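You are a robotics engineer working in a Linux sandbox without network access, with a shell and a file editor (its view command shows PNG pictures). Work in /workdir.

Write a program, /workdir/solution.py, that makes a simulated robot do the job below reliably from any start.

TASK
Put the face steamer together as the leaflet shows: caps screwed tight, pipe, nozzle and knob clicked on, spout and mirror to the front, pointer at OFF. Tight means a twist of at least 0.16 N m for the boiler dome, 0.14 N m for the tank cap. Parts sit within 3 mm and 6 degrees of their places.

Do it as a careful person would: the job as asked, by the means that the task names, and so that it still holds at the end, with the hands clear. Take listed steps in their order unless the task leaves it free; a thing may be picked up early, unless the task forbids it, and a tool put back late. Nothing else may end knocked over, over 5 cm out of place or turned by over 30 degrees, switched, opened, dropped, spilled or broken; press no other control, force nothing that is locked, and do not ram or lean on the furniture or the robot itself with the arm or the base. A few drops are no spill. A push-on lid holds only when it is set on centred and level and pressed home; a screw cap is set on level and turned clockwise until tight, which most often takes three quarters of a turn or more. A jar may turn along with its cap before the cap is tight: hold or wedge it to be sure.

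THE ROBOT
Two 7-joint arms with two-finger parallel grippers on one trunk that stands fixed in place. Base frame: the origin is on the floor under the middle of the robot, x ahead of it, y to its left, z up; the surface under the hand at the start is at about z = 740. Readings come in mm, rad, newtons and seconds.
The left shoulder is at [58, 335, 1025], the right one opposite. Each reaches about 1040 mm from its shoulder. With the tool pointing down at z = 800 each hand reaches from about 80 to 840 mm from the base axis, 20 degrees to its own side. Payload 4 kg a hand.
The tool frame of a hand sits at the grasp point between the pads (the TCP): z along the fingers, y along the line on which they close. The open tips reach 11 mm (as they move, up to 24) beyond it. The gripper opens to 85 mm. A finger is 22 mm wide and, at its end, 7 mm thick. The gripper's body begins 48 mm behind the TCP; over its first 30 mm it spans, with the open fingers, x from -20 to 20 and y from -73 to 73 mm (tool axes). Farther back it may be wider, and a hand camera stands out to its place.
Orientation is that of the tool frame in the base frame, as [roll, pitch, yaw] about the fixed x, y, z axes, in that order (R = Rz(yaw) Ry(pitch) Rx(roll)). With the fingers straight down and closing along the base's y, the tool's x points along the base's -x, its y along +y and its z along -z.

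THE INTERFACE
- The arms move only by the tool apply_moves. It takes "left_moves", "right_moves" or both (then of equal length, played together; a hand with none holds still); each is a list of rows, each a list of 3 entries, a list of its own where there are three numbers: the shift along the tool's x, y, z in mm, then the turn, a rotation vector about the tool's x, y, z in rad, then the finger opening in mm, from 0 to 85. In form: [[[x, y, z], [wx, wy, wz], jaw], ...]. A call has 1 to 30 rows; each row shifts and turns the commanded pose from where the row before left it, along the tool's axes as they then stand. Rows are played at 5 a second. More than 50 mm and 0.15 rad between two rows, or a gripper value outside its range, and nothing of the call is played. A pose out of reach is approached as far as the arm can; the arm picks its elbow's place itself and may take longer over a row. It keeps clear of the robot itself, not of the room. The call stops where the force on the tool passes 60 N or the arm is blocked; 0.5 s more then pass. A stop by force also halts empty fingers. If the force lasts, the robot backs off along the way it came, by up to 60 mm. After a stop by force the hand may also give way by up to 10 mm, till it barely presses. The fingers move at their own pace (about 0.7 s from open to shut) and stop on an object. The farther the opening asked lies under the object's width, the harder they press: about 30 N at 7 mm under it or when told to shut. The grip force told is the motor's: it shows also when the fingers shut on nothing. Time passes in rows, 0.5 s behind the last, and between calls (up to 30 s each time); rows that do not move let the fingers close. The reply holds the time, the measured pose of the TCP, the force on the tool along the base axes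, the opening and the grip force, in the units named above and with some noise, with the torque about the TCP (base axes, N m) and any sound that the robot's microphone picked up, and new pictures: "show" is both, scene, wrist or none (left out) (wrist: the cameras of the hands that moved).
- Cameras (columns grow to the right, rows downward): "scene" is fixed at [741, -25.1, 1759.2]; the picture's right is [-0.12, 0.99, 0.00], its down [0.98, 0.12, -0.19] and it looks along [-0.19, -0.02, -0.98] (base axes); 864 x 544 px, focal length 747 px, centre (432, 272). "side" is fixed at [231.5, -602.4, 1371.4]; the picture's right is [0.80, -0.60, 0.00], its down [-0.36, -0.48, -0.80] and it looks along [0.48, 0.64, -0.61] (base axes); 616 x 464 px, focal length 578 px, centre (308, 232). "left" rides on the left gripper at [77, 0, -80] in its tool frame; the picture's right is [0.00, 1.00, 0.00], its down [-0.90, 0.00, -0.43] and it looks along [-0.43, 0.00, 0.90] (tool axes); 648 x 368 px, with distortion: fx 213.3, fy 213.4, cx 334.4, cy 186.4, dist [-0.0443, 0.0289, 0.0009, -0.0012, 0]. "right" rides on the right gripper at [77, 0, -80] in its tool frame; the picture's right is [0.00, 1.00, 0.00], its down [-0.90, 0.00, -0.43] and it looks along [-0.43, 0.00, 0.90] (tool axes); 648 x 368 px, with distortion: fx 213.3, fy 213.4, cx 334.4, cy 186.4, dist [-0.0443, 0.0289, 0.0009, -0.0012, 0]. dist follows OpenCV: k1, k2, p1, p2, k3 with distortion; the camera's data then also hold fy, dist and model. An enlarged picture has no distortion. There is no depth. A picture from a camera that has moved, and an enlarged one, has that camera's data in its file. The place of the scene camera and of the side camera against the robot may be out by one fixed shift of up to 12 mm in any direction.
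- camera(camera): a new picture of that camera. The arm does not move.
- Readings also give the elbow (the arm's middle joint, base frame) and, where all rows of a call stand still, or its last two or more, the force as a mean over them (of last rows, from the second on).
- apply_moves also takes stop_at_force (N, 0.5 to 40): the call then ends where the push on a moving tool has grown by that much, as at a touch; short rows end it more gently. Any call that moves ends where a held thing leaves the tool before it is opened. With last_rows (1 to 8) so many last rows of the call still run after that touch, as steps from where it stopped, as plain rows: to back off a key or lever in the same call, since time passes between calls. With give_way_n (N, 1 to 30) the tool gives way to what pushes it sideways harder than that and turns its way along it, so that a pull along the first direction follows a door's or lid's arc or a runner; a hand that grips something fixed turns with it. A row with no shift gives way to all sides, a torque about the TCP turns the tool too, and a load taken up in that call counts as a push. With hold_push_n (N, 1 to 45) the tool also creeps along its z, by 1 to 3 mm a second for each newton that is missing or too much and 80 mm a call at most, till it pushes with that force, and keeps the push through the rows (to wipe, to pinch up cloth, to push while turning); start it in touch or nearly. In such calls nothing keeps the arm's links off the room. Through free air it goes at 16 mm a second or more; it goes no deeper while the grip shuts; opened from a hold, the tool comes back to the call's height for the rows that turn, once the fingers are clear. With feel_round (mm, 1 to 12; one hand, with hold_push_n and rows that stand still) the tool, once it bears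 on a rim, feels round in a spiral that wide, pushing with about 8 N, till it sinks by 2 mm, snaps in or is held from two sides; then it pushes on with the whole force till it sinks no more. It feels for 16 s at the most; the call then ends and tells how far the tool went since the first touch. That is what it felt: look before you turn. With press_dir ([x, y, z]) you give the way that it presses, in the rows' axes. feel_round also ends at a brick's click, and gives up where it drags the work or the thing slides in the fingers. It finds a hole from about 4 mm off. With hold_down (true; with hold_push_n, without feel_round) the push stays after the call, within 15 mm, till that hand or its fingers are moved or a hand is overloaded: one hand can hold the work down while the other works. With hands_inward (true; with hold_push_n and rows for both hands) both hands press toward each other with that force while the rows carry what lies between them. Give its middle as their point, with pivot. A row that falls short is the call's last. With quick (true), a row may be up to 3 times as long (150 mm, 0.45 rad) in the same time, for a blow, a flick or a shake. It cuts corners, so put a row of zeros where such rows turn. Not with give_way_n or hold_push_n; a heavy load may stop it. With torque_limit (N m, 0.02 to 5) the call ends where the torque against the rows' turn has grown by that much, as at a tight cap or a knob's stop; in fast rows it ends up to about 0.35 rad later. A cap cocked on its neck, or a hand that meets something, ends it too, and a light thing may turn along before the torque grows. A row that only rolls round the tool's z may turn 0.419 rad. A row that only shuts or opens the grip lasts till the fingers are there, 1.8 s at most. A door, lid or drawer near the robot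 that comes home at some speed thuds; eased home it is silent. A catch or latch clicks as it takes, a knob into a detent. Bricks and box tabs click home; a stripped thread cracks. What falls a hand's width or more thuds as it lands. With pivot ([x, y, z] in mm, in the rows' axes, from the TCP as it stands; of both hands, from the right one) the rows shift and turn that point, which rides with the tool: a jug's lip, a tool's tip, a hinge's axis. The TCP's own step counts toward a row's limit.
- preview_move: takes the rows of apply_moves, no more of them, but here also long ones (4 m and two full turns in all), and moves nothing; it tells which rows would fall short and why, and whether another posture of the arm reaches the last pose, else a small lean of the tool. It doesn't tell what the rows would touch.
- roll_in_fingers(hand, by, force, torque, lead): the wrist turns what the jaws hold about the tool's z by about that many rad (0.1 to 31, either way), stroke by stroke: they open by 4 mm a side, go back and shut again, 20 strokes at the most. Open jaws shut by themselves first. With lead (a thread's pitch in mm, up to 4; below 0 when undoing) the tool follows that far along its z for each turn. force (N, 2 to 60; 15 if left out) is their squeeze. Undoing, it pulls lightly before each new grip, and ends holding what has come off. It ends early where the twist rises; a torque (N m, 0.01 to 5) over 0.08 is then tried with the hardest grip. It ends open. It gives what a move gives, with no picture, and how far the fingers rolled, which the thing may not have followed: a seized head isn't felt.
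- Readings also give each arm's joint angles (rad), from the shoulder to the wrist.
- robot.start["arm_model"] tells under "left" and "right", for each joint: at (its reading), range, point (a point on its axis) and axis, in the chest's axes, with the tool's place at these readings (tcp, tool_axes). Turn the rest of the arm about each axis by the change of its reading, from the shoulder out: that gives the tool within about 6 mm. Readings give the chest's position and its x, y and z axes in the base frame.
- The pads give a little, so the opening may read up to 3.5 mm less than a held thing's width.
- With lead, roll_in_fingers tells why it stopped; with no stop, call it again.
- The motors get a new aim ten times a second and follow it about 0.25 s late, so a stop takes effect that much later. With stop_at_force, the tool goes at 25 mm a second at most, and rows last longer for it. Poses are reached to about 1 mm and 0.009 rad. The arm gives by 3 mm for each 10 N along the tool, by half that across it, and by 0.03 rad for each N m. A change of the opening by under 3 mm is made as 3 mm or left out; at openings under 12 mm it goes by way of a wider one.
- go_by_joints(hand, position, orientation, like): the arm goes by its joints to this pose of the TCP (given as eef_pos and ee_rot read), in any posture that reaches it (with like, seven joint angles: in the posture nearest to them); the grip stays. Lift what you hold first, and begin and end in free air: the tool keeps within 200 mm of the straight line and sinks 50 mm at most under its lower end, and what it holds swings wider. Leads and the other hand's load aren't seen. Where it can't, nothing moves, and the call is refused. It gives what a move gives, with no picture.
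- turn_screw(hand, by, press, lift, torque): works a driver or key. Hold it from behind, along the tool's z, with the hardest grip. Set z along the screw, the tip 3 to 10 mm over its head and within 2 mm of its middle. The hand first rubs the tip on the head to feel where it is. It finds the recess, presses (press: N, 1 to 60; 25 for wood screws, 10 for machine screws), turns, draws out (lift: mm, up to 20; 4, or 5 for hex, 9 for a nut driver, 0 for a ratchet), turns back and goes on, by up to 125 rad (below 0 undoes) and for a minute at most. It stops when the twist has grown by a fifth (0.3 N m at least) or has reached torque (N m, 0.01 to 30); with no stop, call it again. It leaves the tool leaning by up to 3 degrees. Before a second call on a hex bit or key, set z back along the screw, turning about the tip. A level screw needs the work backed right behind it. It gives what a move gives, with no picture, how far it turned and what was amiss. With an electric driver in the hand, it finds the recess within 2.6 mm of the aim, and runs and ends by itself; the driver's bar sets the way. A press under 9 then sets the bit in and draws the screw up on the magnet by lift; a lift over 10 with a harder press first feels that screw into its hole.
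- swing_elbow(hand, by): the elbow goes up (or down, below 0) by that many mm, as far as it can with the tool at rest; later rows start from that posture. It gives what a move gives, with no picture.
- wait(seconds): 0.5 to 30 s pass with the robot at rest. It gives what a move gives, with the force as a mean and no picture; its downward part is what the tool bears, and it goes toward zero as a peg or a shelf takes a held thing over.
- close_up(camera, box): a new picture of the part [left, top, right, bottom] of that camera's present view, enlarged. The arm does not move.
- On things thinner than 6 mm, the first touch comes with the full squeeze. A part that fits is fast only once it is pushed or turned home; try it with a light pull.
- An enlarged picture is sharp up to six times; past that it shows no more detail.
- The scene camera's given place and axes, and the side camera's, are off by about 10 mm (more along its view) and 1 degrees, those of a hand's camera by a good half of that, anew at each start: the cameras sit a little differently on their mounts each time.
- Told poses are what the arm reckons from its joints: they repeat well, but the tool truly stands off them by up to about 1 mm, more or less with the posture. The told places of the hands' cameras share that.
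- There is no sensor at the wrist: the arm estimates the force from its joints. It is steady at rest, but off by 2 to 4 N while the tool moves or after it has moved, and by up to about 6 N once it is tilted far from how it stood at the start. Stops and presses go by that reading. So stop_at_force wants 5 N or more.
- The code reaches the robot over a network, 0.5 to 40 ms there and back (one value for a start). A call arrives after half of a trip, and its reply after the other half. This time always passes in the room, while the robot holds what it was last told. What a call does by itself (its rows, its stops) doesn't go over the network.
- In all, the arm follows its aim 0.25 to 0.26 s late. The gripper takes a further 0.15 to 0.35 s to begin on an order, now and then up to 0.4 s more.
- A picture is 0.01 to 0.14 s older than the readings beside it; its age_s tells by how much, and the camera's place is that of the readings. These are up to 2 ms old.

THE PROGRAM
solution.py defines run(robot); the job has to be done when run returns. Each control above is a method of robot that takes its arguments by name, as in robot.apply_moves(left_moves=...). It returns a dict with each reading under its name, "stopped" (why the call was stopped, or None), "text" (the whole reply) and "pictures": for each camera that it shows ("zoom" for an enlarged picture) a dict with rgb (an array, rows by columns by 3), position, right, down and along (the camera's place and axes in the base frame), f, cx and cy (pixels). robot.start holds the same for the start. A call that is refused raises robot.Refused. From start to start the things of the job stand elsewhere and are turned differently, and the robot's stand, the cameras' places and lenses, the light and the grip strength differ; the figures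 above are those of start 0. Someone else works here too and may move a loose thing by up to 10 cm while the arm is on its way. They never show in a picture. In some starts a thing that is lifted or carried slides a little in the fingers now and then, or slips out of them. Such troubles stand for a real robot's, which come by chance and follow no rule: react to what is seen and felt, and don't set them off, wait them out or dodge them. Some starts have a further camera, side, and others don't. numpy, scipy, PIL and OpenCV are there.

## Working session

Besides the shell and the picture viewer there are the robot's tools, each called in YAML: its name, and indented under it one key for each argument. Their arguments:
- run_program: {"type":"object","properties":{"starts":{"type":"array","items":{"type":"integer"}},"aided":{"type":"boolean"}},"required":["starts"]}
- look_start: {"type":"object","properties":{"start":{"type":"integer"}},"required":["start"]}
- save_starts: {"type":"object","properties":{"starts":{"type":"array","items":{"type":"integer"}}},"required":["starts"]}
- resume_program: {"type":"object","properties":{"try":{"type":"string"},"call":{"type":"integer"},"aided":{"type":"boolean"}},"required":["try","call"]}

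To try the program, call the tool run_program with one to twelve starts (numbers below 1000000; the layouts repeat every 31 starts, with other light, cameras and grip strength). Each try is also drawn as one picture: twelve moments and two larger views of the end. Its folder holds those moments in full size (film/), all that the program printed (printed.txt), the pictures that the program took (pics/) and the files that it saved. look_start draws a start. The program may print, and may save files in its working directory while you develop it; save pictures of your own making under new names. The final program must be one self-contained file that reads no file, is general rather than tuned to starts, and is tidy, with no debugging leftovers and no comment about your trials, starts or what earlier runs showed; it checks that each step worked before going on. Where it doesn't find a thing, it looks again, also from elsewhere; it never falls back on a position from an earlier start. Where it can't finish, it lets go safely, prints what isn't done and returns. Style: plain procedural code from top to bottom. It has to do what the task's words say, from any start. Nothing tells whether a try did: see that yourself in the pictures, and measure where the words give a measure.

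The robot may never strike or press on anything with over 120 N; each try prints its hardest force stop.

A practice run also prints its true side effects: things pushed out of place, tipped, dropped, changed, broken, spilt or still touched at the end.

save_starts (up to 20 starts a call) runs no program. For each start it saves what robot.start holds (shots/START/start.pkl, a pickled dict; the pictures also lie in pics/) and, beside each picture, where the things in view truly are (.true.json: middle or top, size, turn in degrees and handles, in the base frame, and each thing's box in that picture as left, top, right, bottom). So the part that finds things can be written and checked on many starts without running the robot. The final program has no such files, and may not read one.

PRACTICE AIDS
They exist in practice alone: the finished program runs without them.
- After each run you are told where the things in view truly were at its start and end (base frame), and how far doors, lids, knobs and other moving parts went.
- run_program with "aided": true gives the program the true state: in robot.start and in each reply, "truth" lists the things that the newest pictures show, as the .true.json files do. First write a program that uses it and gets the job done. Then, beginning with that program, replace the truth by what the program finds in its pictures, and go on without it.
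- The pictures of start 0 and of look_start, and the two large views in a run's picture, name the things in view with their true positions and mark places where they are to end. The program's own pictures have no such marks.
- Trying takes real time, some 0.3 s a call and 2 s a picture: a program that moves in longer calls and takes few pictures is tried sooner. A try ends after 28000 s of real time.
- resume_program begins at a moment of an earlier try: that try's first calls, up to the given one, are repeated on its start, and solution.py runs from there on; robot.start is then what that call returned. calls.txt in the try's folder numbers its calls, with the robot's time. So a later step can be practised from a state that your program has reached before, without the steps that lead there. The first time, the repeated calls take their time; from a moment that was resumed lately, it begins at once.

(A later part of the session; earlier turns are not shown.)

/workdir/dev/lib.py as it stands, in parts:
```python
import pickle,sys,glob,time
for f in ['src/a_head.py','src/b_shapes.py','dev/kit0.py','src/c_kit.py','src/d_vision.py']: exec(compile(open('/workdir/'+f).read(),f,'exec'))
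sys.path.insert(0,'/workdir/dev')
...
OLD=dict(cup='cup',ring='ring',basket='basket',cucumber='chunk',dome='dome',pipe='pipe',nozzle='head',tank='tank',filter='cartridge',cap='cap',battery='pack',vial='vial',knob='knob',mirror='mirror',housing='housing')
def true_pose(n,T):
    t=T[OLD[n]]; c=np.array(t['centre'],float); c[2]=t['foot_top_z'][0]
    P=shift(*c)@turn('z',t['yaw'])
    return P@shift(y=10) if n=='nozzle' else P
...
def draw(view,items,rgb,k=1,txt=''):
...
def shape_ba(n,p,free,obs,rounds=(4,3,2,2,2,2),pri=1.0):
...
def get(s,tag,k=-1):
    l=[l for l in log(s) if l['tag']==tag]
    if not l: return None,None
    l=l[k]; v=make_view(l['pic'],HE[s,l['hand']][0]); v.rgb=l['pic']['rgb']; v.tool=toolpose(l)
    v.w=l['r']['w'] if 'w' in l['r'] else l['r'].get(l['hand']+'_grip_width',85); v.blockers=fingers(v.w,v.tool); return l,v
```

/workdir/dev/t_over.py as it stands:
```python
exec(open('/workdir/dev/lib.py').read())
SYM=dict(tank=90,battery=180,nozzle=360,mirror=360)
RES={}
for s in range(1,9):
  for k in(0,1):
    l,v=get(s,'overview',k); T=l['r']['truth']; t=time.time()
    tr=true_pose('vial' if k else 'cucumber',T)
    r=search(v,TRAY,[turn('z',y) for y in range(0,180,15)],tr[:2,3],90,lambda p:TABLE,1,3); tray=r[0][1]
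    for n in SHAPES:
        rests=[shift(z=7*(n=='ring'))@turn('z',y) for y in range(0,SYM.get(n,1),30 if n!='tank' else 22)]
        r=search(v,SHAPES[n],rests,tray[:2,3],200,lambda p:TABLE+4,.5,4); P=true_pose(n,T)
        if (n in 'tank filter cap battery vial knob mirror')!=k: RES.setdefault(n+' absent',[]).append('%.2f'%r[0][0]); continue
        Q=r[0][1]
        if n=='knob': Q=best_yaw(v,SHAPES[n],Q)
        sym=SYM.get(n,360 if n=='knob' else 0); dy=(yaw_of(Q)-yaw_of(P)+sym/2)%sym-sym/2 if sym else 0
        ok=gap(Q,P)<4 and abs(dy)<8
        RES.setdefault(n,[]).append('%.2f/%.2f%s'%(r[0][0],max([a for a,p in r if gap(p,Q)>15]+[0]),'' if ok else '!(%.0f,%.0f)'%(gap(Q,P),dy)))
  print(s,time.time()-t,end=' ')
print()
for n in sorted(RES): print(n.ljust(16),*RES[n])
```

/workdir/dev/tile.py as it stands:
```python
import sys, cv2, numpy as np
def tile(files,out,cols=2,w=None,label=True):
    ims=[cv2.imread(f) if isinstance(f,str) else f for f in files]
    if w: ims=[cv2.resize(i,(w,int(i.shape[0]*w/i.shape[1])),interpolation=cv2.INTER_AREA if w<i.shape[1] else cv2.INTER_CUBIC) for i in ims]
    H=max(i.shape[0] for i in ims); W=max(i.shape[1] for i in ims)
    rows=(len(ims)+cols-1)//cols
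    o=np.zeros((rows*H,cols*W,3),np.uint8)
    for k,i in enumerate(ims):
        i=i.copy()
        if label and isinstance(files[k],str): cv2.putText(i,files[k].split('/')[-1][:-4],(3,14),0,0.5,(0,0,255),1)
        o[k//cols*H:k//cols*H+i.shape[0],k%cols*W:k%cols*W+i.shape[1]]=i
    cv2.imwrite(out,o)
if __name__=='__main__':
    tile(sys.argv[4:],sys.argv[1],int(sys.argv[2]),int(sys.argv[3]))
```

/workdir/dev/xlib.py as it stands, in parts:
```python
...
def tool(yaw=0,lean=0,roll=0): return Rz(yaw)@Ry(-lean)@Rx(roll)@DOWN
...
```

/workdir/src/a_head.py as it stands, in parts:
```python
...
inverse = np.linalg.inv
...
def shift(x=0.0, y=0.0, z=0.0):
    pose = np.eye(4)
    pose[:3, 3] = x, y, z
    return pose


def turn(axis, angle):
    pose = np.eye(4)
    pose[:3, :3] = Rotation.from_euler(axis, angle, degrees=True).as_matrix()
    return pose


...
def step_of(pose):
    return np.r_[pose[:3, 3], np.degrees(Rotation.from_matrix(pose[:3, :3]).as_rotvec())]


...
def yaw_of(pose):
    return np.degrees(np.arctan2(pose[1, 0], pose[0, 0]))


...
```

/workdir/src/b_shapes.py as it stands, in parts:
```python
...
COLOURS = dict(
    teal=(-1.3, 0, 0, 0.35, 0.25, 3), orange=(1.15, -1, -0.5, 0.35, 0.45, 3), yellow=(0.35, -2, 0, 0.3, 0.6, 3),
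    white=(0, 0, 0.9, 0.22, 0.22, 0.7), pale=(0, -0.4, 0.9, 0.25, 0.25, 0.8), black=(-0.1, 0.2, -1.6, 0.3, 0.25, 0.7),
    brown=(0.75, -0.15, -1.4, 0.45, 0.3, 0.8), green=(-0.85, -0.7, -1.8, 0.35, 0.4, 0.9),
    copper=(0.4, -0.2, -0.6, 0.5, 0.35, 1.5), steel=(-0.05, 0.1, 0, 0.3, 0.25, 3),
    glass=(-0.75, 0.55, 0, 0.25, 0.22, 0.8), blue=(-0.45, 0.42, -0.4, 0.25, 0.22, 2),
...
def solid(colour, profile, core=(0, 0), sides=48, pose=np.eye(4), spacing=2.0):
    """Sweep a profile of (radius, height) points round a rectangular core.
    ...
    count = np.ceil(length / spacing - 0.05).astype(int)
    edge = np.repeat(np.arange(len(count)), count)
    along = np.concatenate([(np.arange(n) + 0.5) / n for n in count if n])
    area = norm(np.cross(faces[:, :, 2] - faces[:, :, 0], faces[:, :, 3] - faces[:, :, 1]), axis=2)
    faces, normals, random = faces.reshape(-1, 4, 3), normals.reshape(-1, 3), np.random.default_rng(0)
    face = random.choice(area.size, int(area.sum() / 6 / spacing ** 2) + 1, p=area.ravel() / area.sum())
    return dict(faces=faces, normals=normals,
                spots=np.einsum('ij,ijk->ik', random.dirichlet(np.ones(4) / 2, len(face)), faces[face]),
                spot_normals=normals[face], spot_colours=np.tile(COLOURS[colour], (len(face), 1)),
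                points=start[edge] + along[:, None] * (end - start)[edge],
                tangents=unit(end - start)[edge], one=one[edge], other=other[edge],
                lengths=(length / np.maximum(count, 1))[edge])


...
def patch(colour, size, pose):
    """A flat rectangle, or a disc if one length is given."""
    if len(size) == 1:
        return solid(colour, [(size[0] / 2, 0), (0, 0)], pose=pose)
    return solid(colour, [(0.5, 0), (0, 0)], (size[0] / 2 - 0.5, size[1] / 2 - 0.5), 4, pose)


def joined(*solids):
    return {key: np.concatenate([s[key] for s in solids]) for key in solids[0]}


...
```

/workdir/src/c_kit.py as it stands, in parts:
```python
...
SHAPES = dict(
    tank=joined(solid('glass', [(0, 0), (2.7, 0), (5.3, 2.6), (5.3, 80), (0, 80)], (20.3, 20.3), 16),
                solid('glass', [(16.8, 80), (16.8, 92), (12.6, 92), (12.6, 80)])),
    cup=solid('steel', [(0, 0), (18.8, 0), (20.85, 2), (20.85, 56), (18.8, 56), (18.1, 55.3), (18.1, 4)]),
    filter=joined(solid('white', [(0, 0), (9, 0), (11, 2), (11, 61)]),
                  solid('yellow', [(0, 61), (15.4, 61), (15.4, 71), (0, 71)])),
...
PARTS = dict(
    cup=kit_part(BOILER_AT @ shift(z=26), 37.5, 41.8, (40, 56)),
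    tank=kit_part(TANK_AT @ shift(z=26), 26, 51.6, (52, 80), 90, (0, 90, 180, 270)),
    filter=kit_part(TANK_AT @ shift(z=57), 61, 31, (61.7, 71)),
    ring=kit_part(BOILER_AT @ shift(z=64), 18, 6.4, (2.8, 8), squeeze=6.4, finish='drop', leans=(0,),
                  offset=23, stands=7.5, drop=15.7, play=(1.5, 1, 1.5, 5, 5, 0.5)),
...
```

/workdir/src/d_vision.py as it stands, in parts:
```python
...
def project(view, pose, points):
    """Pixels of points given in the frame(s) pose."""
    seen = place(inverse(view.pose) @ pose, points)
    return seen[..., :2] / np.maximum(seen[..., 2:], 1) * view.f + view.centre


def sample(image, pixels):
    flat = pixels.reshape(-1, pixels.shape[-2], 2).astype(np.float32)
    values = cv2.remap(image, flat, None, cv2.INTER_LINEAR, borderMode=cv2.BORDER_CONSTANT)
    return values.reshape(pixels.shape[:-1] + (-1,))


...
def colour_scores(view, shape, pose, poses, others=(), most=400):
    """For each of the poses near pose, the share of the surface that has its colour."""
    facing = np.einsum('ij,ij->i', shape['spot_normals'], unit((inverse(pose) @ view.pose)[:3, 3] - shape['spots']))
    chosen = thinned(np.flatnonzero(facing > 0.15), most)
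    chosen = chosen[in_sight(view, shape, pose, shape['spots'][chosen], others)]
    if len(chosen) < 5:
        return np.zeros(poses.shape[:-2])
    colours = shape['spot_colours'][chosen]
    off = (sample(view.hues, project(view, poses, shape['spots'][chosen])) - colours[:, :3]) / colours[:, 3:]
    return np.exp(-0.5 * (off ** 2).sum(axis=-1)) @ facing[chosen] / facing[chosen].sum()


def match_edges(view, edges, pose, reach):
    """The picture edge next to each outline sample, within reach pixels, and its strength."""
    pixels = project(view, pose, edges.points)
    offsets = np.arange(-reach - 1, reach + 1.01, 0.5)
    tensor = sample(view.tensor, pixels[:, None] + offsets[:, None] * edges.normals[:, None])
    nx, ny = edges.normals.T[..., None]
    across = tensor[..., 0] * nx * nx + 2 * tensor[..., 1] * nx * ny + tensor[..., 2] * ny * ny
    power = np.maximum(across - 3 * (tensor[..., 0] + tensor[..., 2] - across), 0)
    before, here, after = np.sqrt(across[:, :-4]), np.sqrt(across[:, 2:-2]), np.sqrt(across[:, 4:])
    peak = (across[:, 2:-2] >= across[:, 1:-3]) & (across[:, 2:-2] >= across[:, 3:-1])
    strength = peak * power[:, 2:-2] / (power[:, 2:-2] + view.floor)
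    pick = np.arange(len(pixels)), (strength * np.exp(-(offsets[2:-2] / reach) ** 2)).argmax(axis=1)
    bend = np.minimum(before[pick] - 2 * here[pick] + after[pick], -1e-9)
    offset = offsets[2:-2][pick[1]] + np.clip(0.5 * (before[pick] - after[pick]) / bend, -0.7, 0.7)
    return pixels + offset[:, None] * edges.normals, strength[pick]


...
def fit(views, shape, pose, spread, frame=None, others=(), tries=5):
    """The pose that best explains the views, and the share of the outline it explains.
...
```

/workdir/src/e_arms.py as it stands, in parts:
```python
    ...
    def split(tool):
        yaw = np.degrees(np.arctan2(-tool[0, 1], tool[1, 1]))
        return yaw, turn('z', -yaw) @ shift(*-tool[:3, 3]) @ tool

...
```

```bash
cd /workdir && python3 - <<'EOF'
import re
p='src/b_shapes.py'; s=open(p).read()
s=s.replace("spot_normals=normals[face], spot_colours=np.tile(COLOURS[colour], (len(face), 1)),","spot_normals=normals[face], spot_colours=np.full(len(face), colour),")
open(p,'w').write(s)
p='src/d_vision.py'; s=open(p).read()
old=s[s.index("    colours = shape['spot_colours'][chosen]"):s.index("def match_edges")]
new='''    hues, scores = sample(view.hues, project(view, poses, shape['spots'][chosen])), 1
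    for colour in np.unique(shape['spot_colours'][chosen]):
        weights = facing[chosen] * (shape['spot_colours'][chosen] == colour) / facing[chosen].sum()
        match = np.exp(-0.5 * (((hues - COLOURS[colour][:3]) / COLOURS[colour][3:]) ** 2).sum(axis=-1))
        scores = scores * (match @ weights / weights.sum() + 0.01) ** weights.sum()
    return scores


'''
s=s.replace(old,new); open(p,'w').write(s)
EOF
cat > dev/t_bias.py <<'EOF'
exec(open('/workdir/dev/lib.py').read())
from types import SimpleNamespace
def bias(n,sh,show=None):
    out=[]; part=PARTS[n]
    for s in range(1,9):
        l,v=get(s,OLD[n]+' held')
        if l is None or (s==4 and l['hand']=='left'): continue
        t=l['r']['truth'][OLD[n]]
        if t['tilt']>1: continue
        P=true_pose(n,l['r']['truth']); F=shift(*v.tool[:3,3])@turn('z',yaw_of(v.tool)+180)
        Q,q=fit([v],sh,P,part.play,F,tries=6); d=step_of(inverse(F)@Q@inverse(P)@F); out.append(np.r_[d,q])
        if show is not None and s in (2,5): show.append(draw(v,[(sh,Q,())],v.rgb,2,n)[:,300:1000])
    out=np.array(out); print(n.ljust(9),'dz',out[:,2].round(1),'dx',out[:,0].round(1),'mean',out.mean(0).round(2))
if __name__=='__main__':
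    for n in SHAPES: bias(n,SHAPES[n])
EOF
export OMP_NUM_THREADS=1 OPENBLAS_NUM_THREADS=1; (python3 dev/t_over.py > /tmp/over.txt 2>&1 &) ; python3 dev/t_bias.py; sleep 45; cat /tmp/over.txt
```

```text
tank      dz [0.2 0.5 0.4 0.5 0.3 0.4 0.8 0.4] dx [ 0.4 -0.3 -0.   0.4 -0.4  0.4  0.4 -0.8] mean [ 0.01  0.15  0.44 -0.02 -0.01  0.03  0.56]
cup       dz [-1.9 -0.1 -1.  -0.5  0.  -0.9  0.1] dx [0.6 0.  1.  0.8 0.4 1.1 1.7] mean [ 0.79  0.18 -0.63  0.21  0.72  0.03  0.47]
filter    dz [-0.2 -0.  -0.8 -0.1  0.4 -0.6 -0.3 -0.4] dx [-0.1 -0.2  0.2  0.6  0.4  0.8  0.6  0.6] mean [ 0.37  0.19 -0.26  0.02 -0.34  0.04  0.61]
ring      dz [0.5 0. ] dx [0.7 0. ] mean [ 0.35 -0.01  0.25 -0.06 -0.05  0.01  0.34]
basket    dz [-0.5 -0.1 -0.1 -0.2 -0.4 -0.4 -0.2] dx [ 0.1  0.1  0.6  1.4  0.4 -0.   1.4] mean [ 0.57  0.16 -0.26  0.15  0.14  0.03  0.55]
cucumber  dz [-2.  -0.9 -0.3 -1.2 -0.8 -1.1  0.4] dx [ 2.5  0.1  0.9  2.6  1.7 -0.8  0.8] mean [ 1.11  0.09 -0.84 -0.03 -0.63  0.02  0.51]
cap       dz [-0.1 -0.6 -0.9 -0.  -0.2 -0.5 -1.1  0.1] dx [1.2 0.6 0.3 1.2 0.6 1.5 0.6 0.7] mean [ 0.85  0.12 -0.43 -0.06  0.16  0.    0.62]
dome      dz [-0.5  0.5  0.3 -0.4  0.4  0.7 -0.2] dx [ 0.2 -0.1  0.5  1.8  0.8  0.1  2.2] mean [ 0.79  0.24  0.13  0.07  0.03 -0.    0.59]
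knob      dz [-1.4 -1.2 -1.4 -1.3 -0.7 -0.5 -1.6 -0.9] dx [2.5 2.2 1.8 2.8 2.4 2.9 2.6 1.7] mean [ 2.36  0.09 -1.14  0.08  1.6   0.99  0.68]
vial      dz [ 0.  -0.1  0.6 -0.1  0. ] dx [-0.6  0.3  0.9  0.7  0. ] mean [ 0.25 -0.02  0.09 -0.1  -0.2  -0.01  0.43]
battery   dz [-0.1 -0.1 -0.3  0.7  0.6  0.5  0.1 -0.2] dx [ 0.6  0.4 -0.1  0.9 -0.1  0.7  1.1 -0.5] mean [ 0.37  0.05  0.14  0.03  0.4  -0.1   0.71]
pipe      dz [ 0.   0.  -0.   0.3 -0.4 -0.1  0.4] dx [-0.   0.3  0.6  1.1  0.7  0.   1.9] mean [ 0.65  0.35  0.04 -0.11  0.26  0.07  0.64]
nozzle    dz [-0.   0.2  0.7  0.7  1.1  0.3] dx [-0.3 -0.5  1.2  0.8 -0.1  1.3] mean [ 0.39  0.09  0.47  0.05  0.16 -0.49  0.75]
mirror    dz [0.4 0.2] dx [1.2 0.4] mean [ 0.82 -0.48  0.3   0.07  0.52 -0.35  0.66]
```

```bash
cd /workdir && cat /tmp/over.txt; cat > dev/t_look.py <<'EOF'
exec(open('/workdir/dev/lib.py').read())
ims=[]
for n in sys.argv[1:]:
  for s in (2,5,7):
    l,v=get(s,OLD[n]+' held'); P=true_pose(n,l['r']['truth']); F=shift(*v.tool[:3,3])@turn('z',yaw_of(v.tool)+180)
    Q,q=fit([v],SHAPES[n],P,[1,.5,.2,.1,.1,2],F,tries=0)
    c=project(v,Q,SHAPES[n]['points']); lo=np.maximum(c.min(0)-15,0).astype(int); hi=(c.max(0)+15).astype(int); k=4
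    im=draw(v,[(SHAPES[n],Q,())],v.rgb,k)[lo[1]*k:hi[1]*k,lo[0]*k:hi[0]*k]; ims.append(im)
tile(ims,'dev/t1.png',3,560)
EOF
python3 dev/t_look.py knob cucumber cup
```

```text
(no output)
```

View /workdir/dev/t1.png

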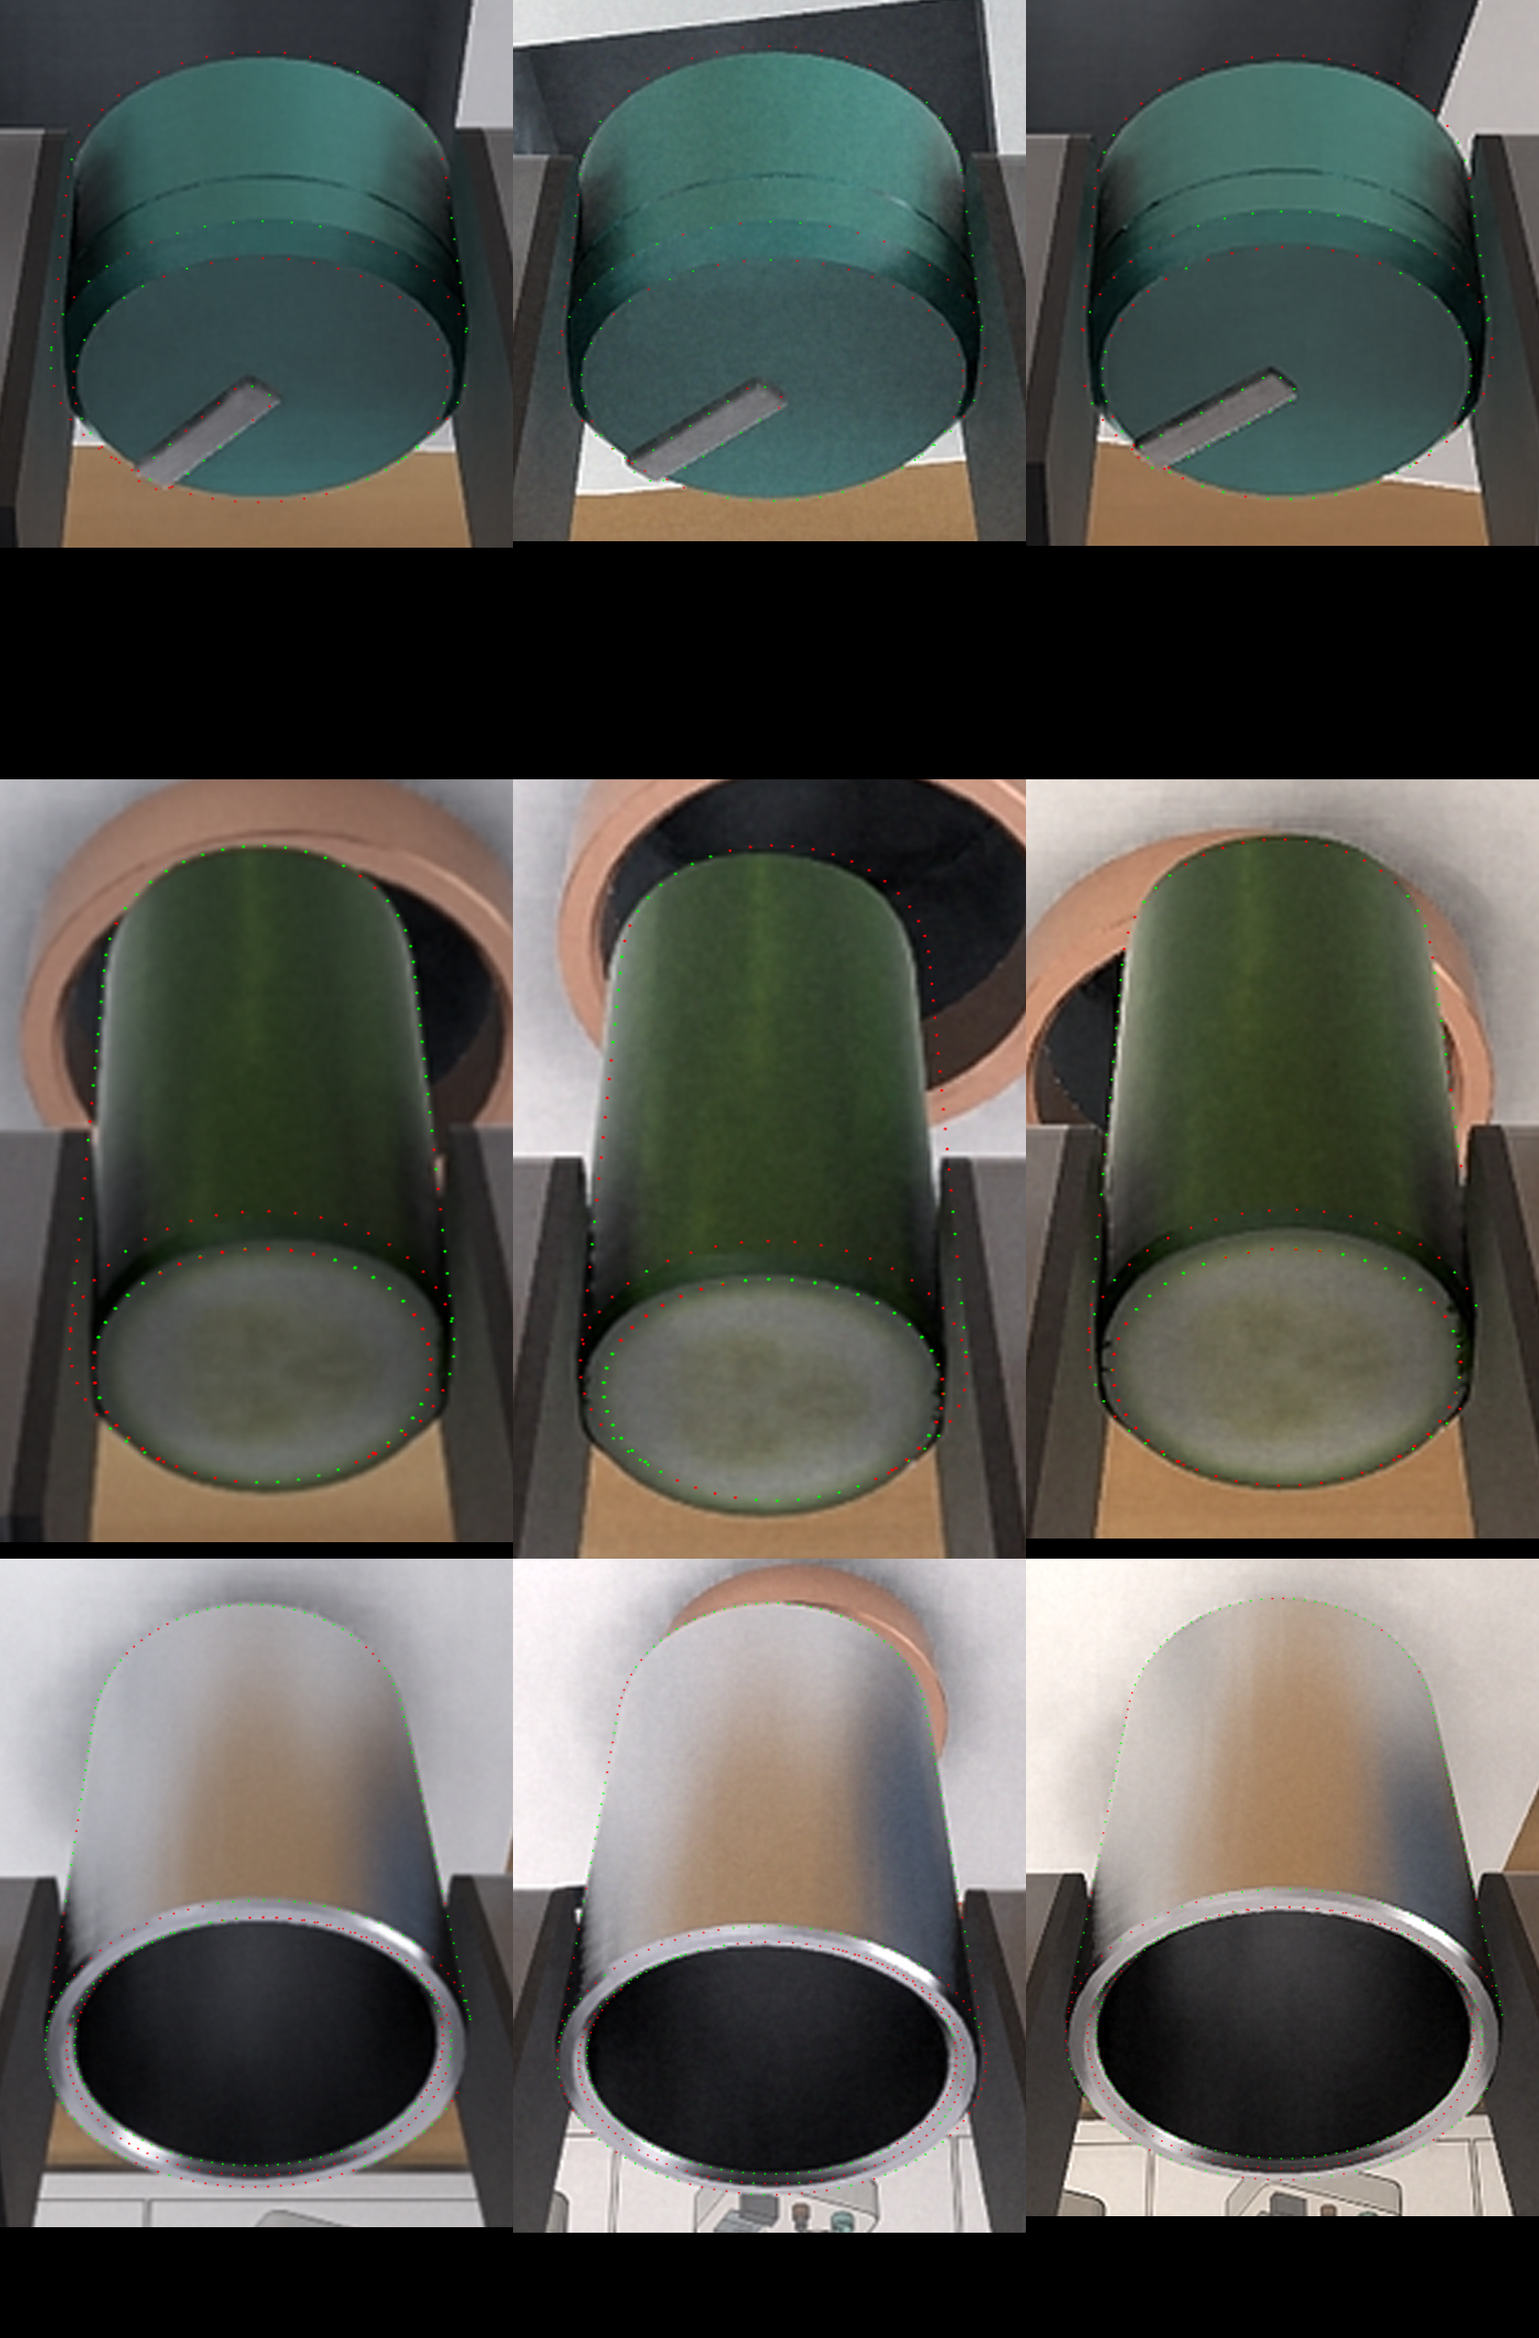

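```bash
cd /workdir && cat /tmp/over.txt; cat > dev/t_dims.py <<'EOF'
exec(open('/workdir/dev/t_bias.py').read().split("if __name__")[0])
MK=dict(
 knob=(lambda r,rt,zc,H,pl,pw,px,pz,zb: joined(solid('teal',[(0,zb),(r,zb),(r,zc),(rt,H),(0,H)]),patch('white',(pl,pw),shift(px,0,pz))),[13.7,12.3,16,17.6,12.7,2.9,6.3,18.1,0]),
 cucumber=(lambda r,rt,zc,zb: joined(solid('green',[(0,zb),(r,zb),(r,zc),(rt,40)]),patch('pale',[2*rt],shift(z=40))),[11.55,10.8,39,0.3]),
 cup=(lambda r,ri,zb,zo,zi: solid('steel',[(0,0),(r-zb,0),(r,zb),(r,zo),(ri,zi),(ri,4)]),[20.8,18.05,2,55.6,55.6]))
for n in sys.argv[1:]:
    mk,p=MK[n]; p=np.array(p,float); obs=[]
    for s in range(1,9):
      for tag in (' held',' hover'):
        l,v=get(s,OLD[n]+tag)
        if l is None or (s==4 and l['hand']=='left' and tag==' held') or l['r']['truth'][OLD[n]]['tilt']>1: continue
        P=true_pose(n,l['r']['truth']); F=shift(*v.tool[:3,3])@turn('z',yaw_of(v.tool)+180) if tag==' held' else P
        sp=np.array([1.5,1,.08,.1,.1,2.]); Q,q=fit([v],mk(*p),P,sp,F,tries=3)
        obs.append(dict(view=v,pose0=P,frame=F,spread=sp,step=step_of(inverse(F)@Q@inverse(P)@F)))
    keys=mk.__code__.co_varnames[:len(p)]
    make=lambda n,q: mk(*[q[k] for k in keys])
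    d=dict(zip(keys,p))
    for it in range(2): d=shape_ba(n,d,list(keys),obs,rounds=(4,3,3,2,2,2),pri=.5)
    bias(n,make(n,d))
EOF
export OMP_NUM_THREADS=1 OPENBLAS_NUM_THREADS=1; python3 dev/t_dims.py knob cucumber cup;  cat /tmp/over.txt
```

```text
knob q 0.73 r=13.96(0.03) rt=12.48(0.04) zc=15.60(0.17) H=17.15(0.16) pl=12.51(0.12) pw=2.89(0.05) px=6.12(0.08) pz=17.88(0.17) zb=0.54(0.20)
knob q 0.73 r=13.98(0.03) rt=12.49(0.04) zc=15.55(0.17) H=17.10(0.16) pl=12.50(0.13) pw=2.89(0.05) px=6.12(0.08) pz=17.84(0.17) zb=0.50(0.20)
knob      dz [-0.5  0.1 -0.2 -0.2  0.4  0.4 -0.2 -0.1] dx [ 0.6  0.2 -0.1  0.9  0.6  1.1  0.8  0. ] mean [ 0.53  0.09 -0.04  0.09  0.2   0.75  0.7 ]
cucumber q 0.45 r=11.56(0.03) rt=10.69(0.03) zc=38.87(0.13) zb=0.06(0.13)
cucumber q 0.47 r=11.60(0.03) rt=10.35(0.03) zc=38.57(0.11) zb=0.12(0.12)
cucumber  dz [ 0.8 -1.4 -0.4 -1.2  1.7  0.2  0.2] dx [-0.1  1.9  0.9  2.9  0.2 -0.5  1.3] mean [ 0.95  0.08 -0.01  0.03 -0.07  0.02  0.52]
cup q 0.58 r=20.86(0.04) ri=17.98(0.04) zb=2.06(0.25) zo=55.84(0.15) zi=55.25(0.15)
cup q 0.58 r=20.86(0.04) ri=17.97(0.04) zb=2.09(0.25) zo=55.86(0.15) zi=55.26(0.15)
cup       dz [-1.2  0.  -0.8 -0.4  0.1  0.6  0.2] dx [-0.2 -0.2  0.6  0.7  0.1 -0.4  1.2] mean [ 0.26  0.18 -0.2   0.19  0.35  0.03  0.52]
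```

```bash
cd /workdir && sleep 60; ps aux | grep t_over | head -3; cat /tmp/over.txt
```

```text
agent     2750  0.0  0.0   4320  2692 ?        S    23:29   0:00 grep t_over
1 8.138797998428345 2 5.911913156509399 3 7.288578748703003 4 6.439983129501343 5 8.287835597991943 6 6.827969074249268 7 6.874635457992554 8 8.868597507476807 
basket           0.52/0.05 0.52/0.09 0.52/0.05 0.50/0.05 0.54/0.11 0.49/0.09 0.51/0.04 0.55/0.08
basket absent    0.34 0.35 0.35 0.26 0.35 0.33 0.37 0.28
battery          0.47/0.09 0.47/0.15 0.48/0.09 0.50/0.17 0.46/0.08 0.46/0.13 0.53/0.11 0.49/0.14
battery absent   0.10 0.06 0.07 0.18 0.09 0.06 0.17 0.09
cap              0.46/0.05 0.53/0.04 0.56/0.05 0.40/0.04 0.57/0.05 0.42/0.04 0.53/0.05 0.39/0.05
cap absent       0.29 0.27 0.28 0.26 0.28 0.27 0.27 0.30
cucumber         0.43/0.01 0.46/0.02 0.43/0.01 0.37/0.02 0.46/0.02 0.43/0.01 0.45/0.01 0.45/0.01
cucumber absent  0.02 0.01 0.01 0.02 0.01 0.01 0.02 0.01
cup              0.59/0.17 0.57/0.18 0.55/0.21 0.44/0.14 0.56/0.18 0.55/0.24 0.49/0.20 0.57/0.19
cup absent       0.15 0.14 0.09 0.10 0.12 0.14 0.11 0.16
dome             0.52/0.13 0.51/0.11 0.50/0.10 0.44/0.10 0.54/0.10 0.47/0.13 0.58/0.09 0.52/0.11
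dome absent      0.13 0.11 0.09 0.09 0.08 0.10 0.09 0.10
filter           0.54/0.04 0.56/0.03 0.57/0.04 0.54/0.05 0.55/0.03 0.56/0.05 0.52/0.01 0.56/0.05
filter absent    0.02 0.05 0.02 0.01 0.07 0.02 0.01 0.02
knob             0.19/0.07 0.20/0.09 0.17/0.08 0.19/0.08 0.18/0.10 0.21/0.09 0.16/0.08 0.23/0.08
knob absent      0.16 0.15 0.14 0.16 0.16 0.14 0.16 0.16
mirror           0.31/0.13 0.32/0.12 0.27/0.12!(2,-9) 0.30/0.12 0.29/0.10 0.33/0.09 0.31/0.15!(1,-9) 0.28/0.11
mirror absent    0.07 0.10 0.09 0.08 0.08 0.08 0.07 0.08
nozzle           0.52/0.11 0.55/0.07 0.52/0.08 0.48/0.05 0.58/0.05 0.48/0.06 0.62/0.10 0.55/0.06
nozzle absent    0.07 0.06 0.06 0.05 0.05 0.07 0.06 0.06
pipe             0.34/0.10 0.35/0.09 0.35/0.09 0.32/0.20 0.35/0.11 0.33/0.08 0.34/0.14 0.34/0.11
pipe absent      0.10 0.09 0.10 0.08 0.07 0.07 0.06 0.08
ring             0.46/0.01 0.47/0.01 0.49/0.02 0.44/0.04 0.48/0.02 0.43/0.02 0.51/0.03 0.48/0.02
ring absent      0.01 0.02 0.02 0.04 0.01 0.01 0.02 0.01
tank             0.45/0.07 0.45/0.08 0.36/0.05 0.30/0.02 0.41/0.08 0.43/0.03 0.34/0.04 0.41/0.05
tank absent      0.07 0.07 0.08 0.02 0.06 0.07 0.03 0.06
vial             0.27/0.02 0.32/0.02 0.27/0.03 0.27/0.04 0.30/0.03 0.30/0.03 0.27/0.03 0.27/0.03
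vial absent      0.09 0.10 0.10 0.07 0.09 0.11 0.07 0.09
```

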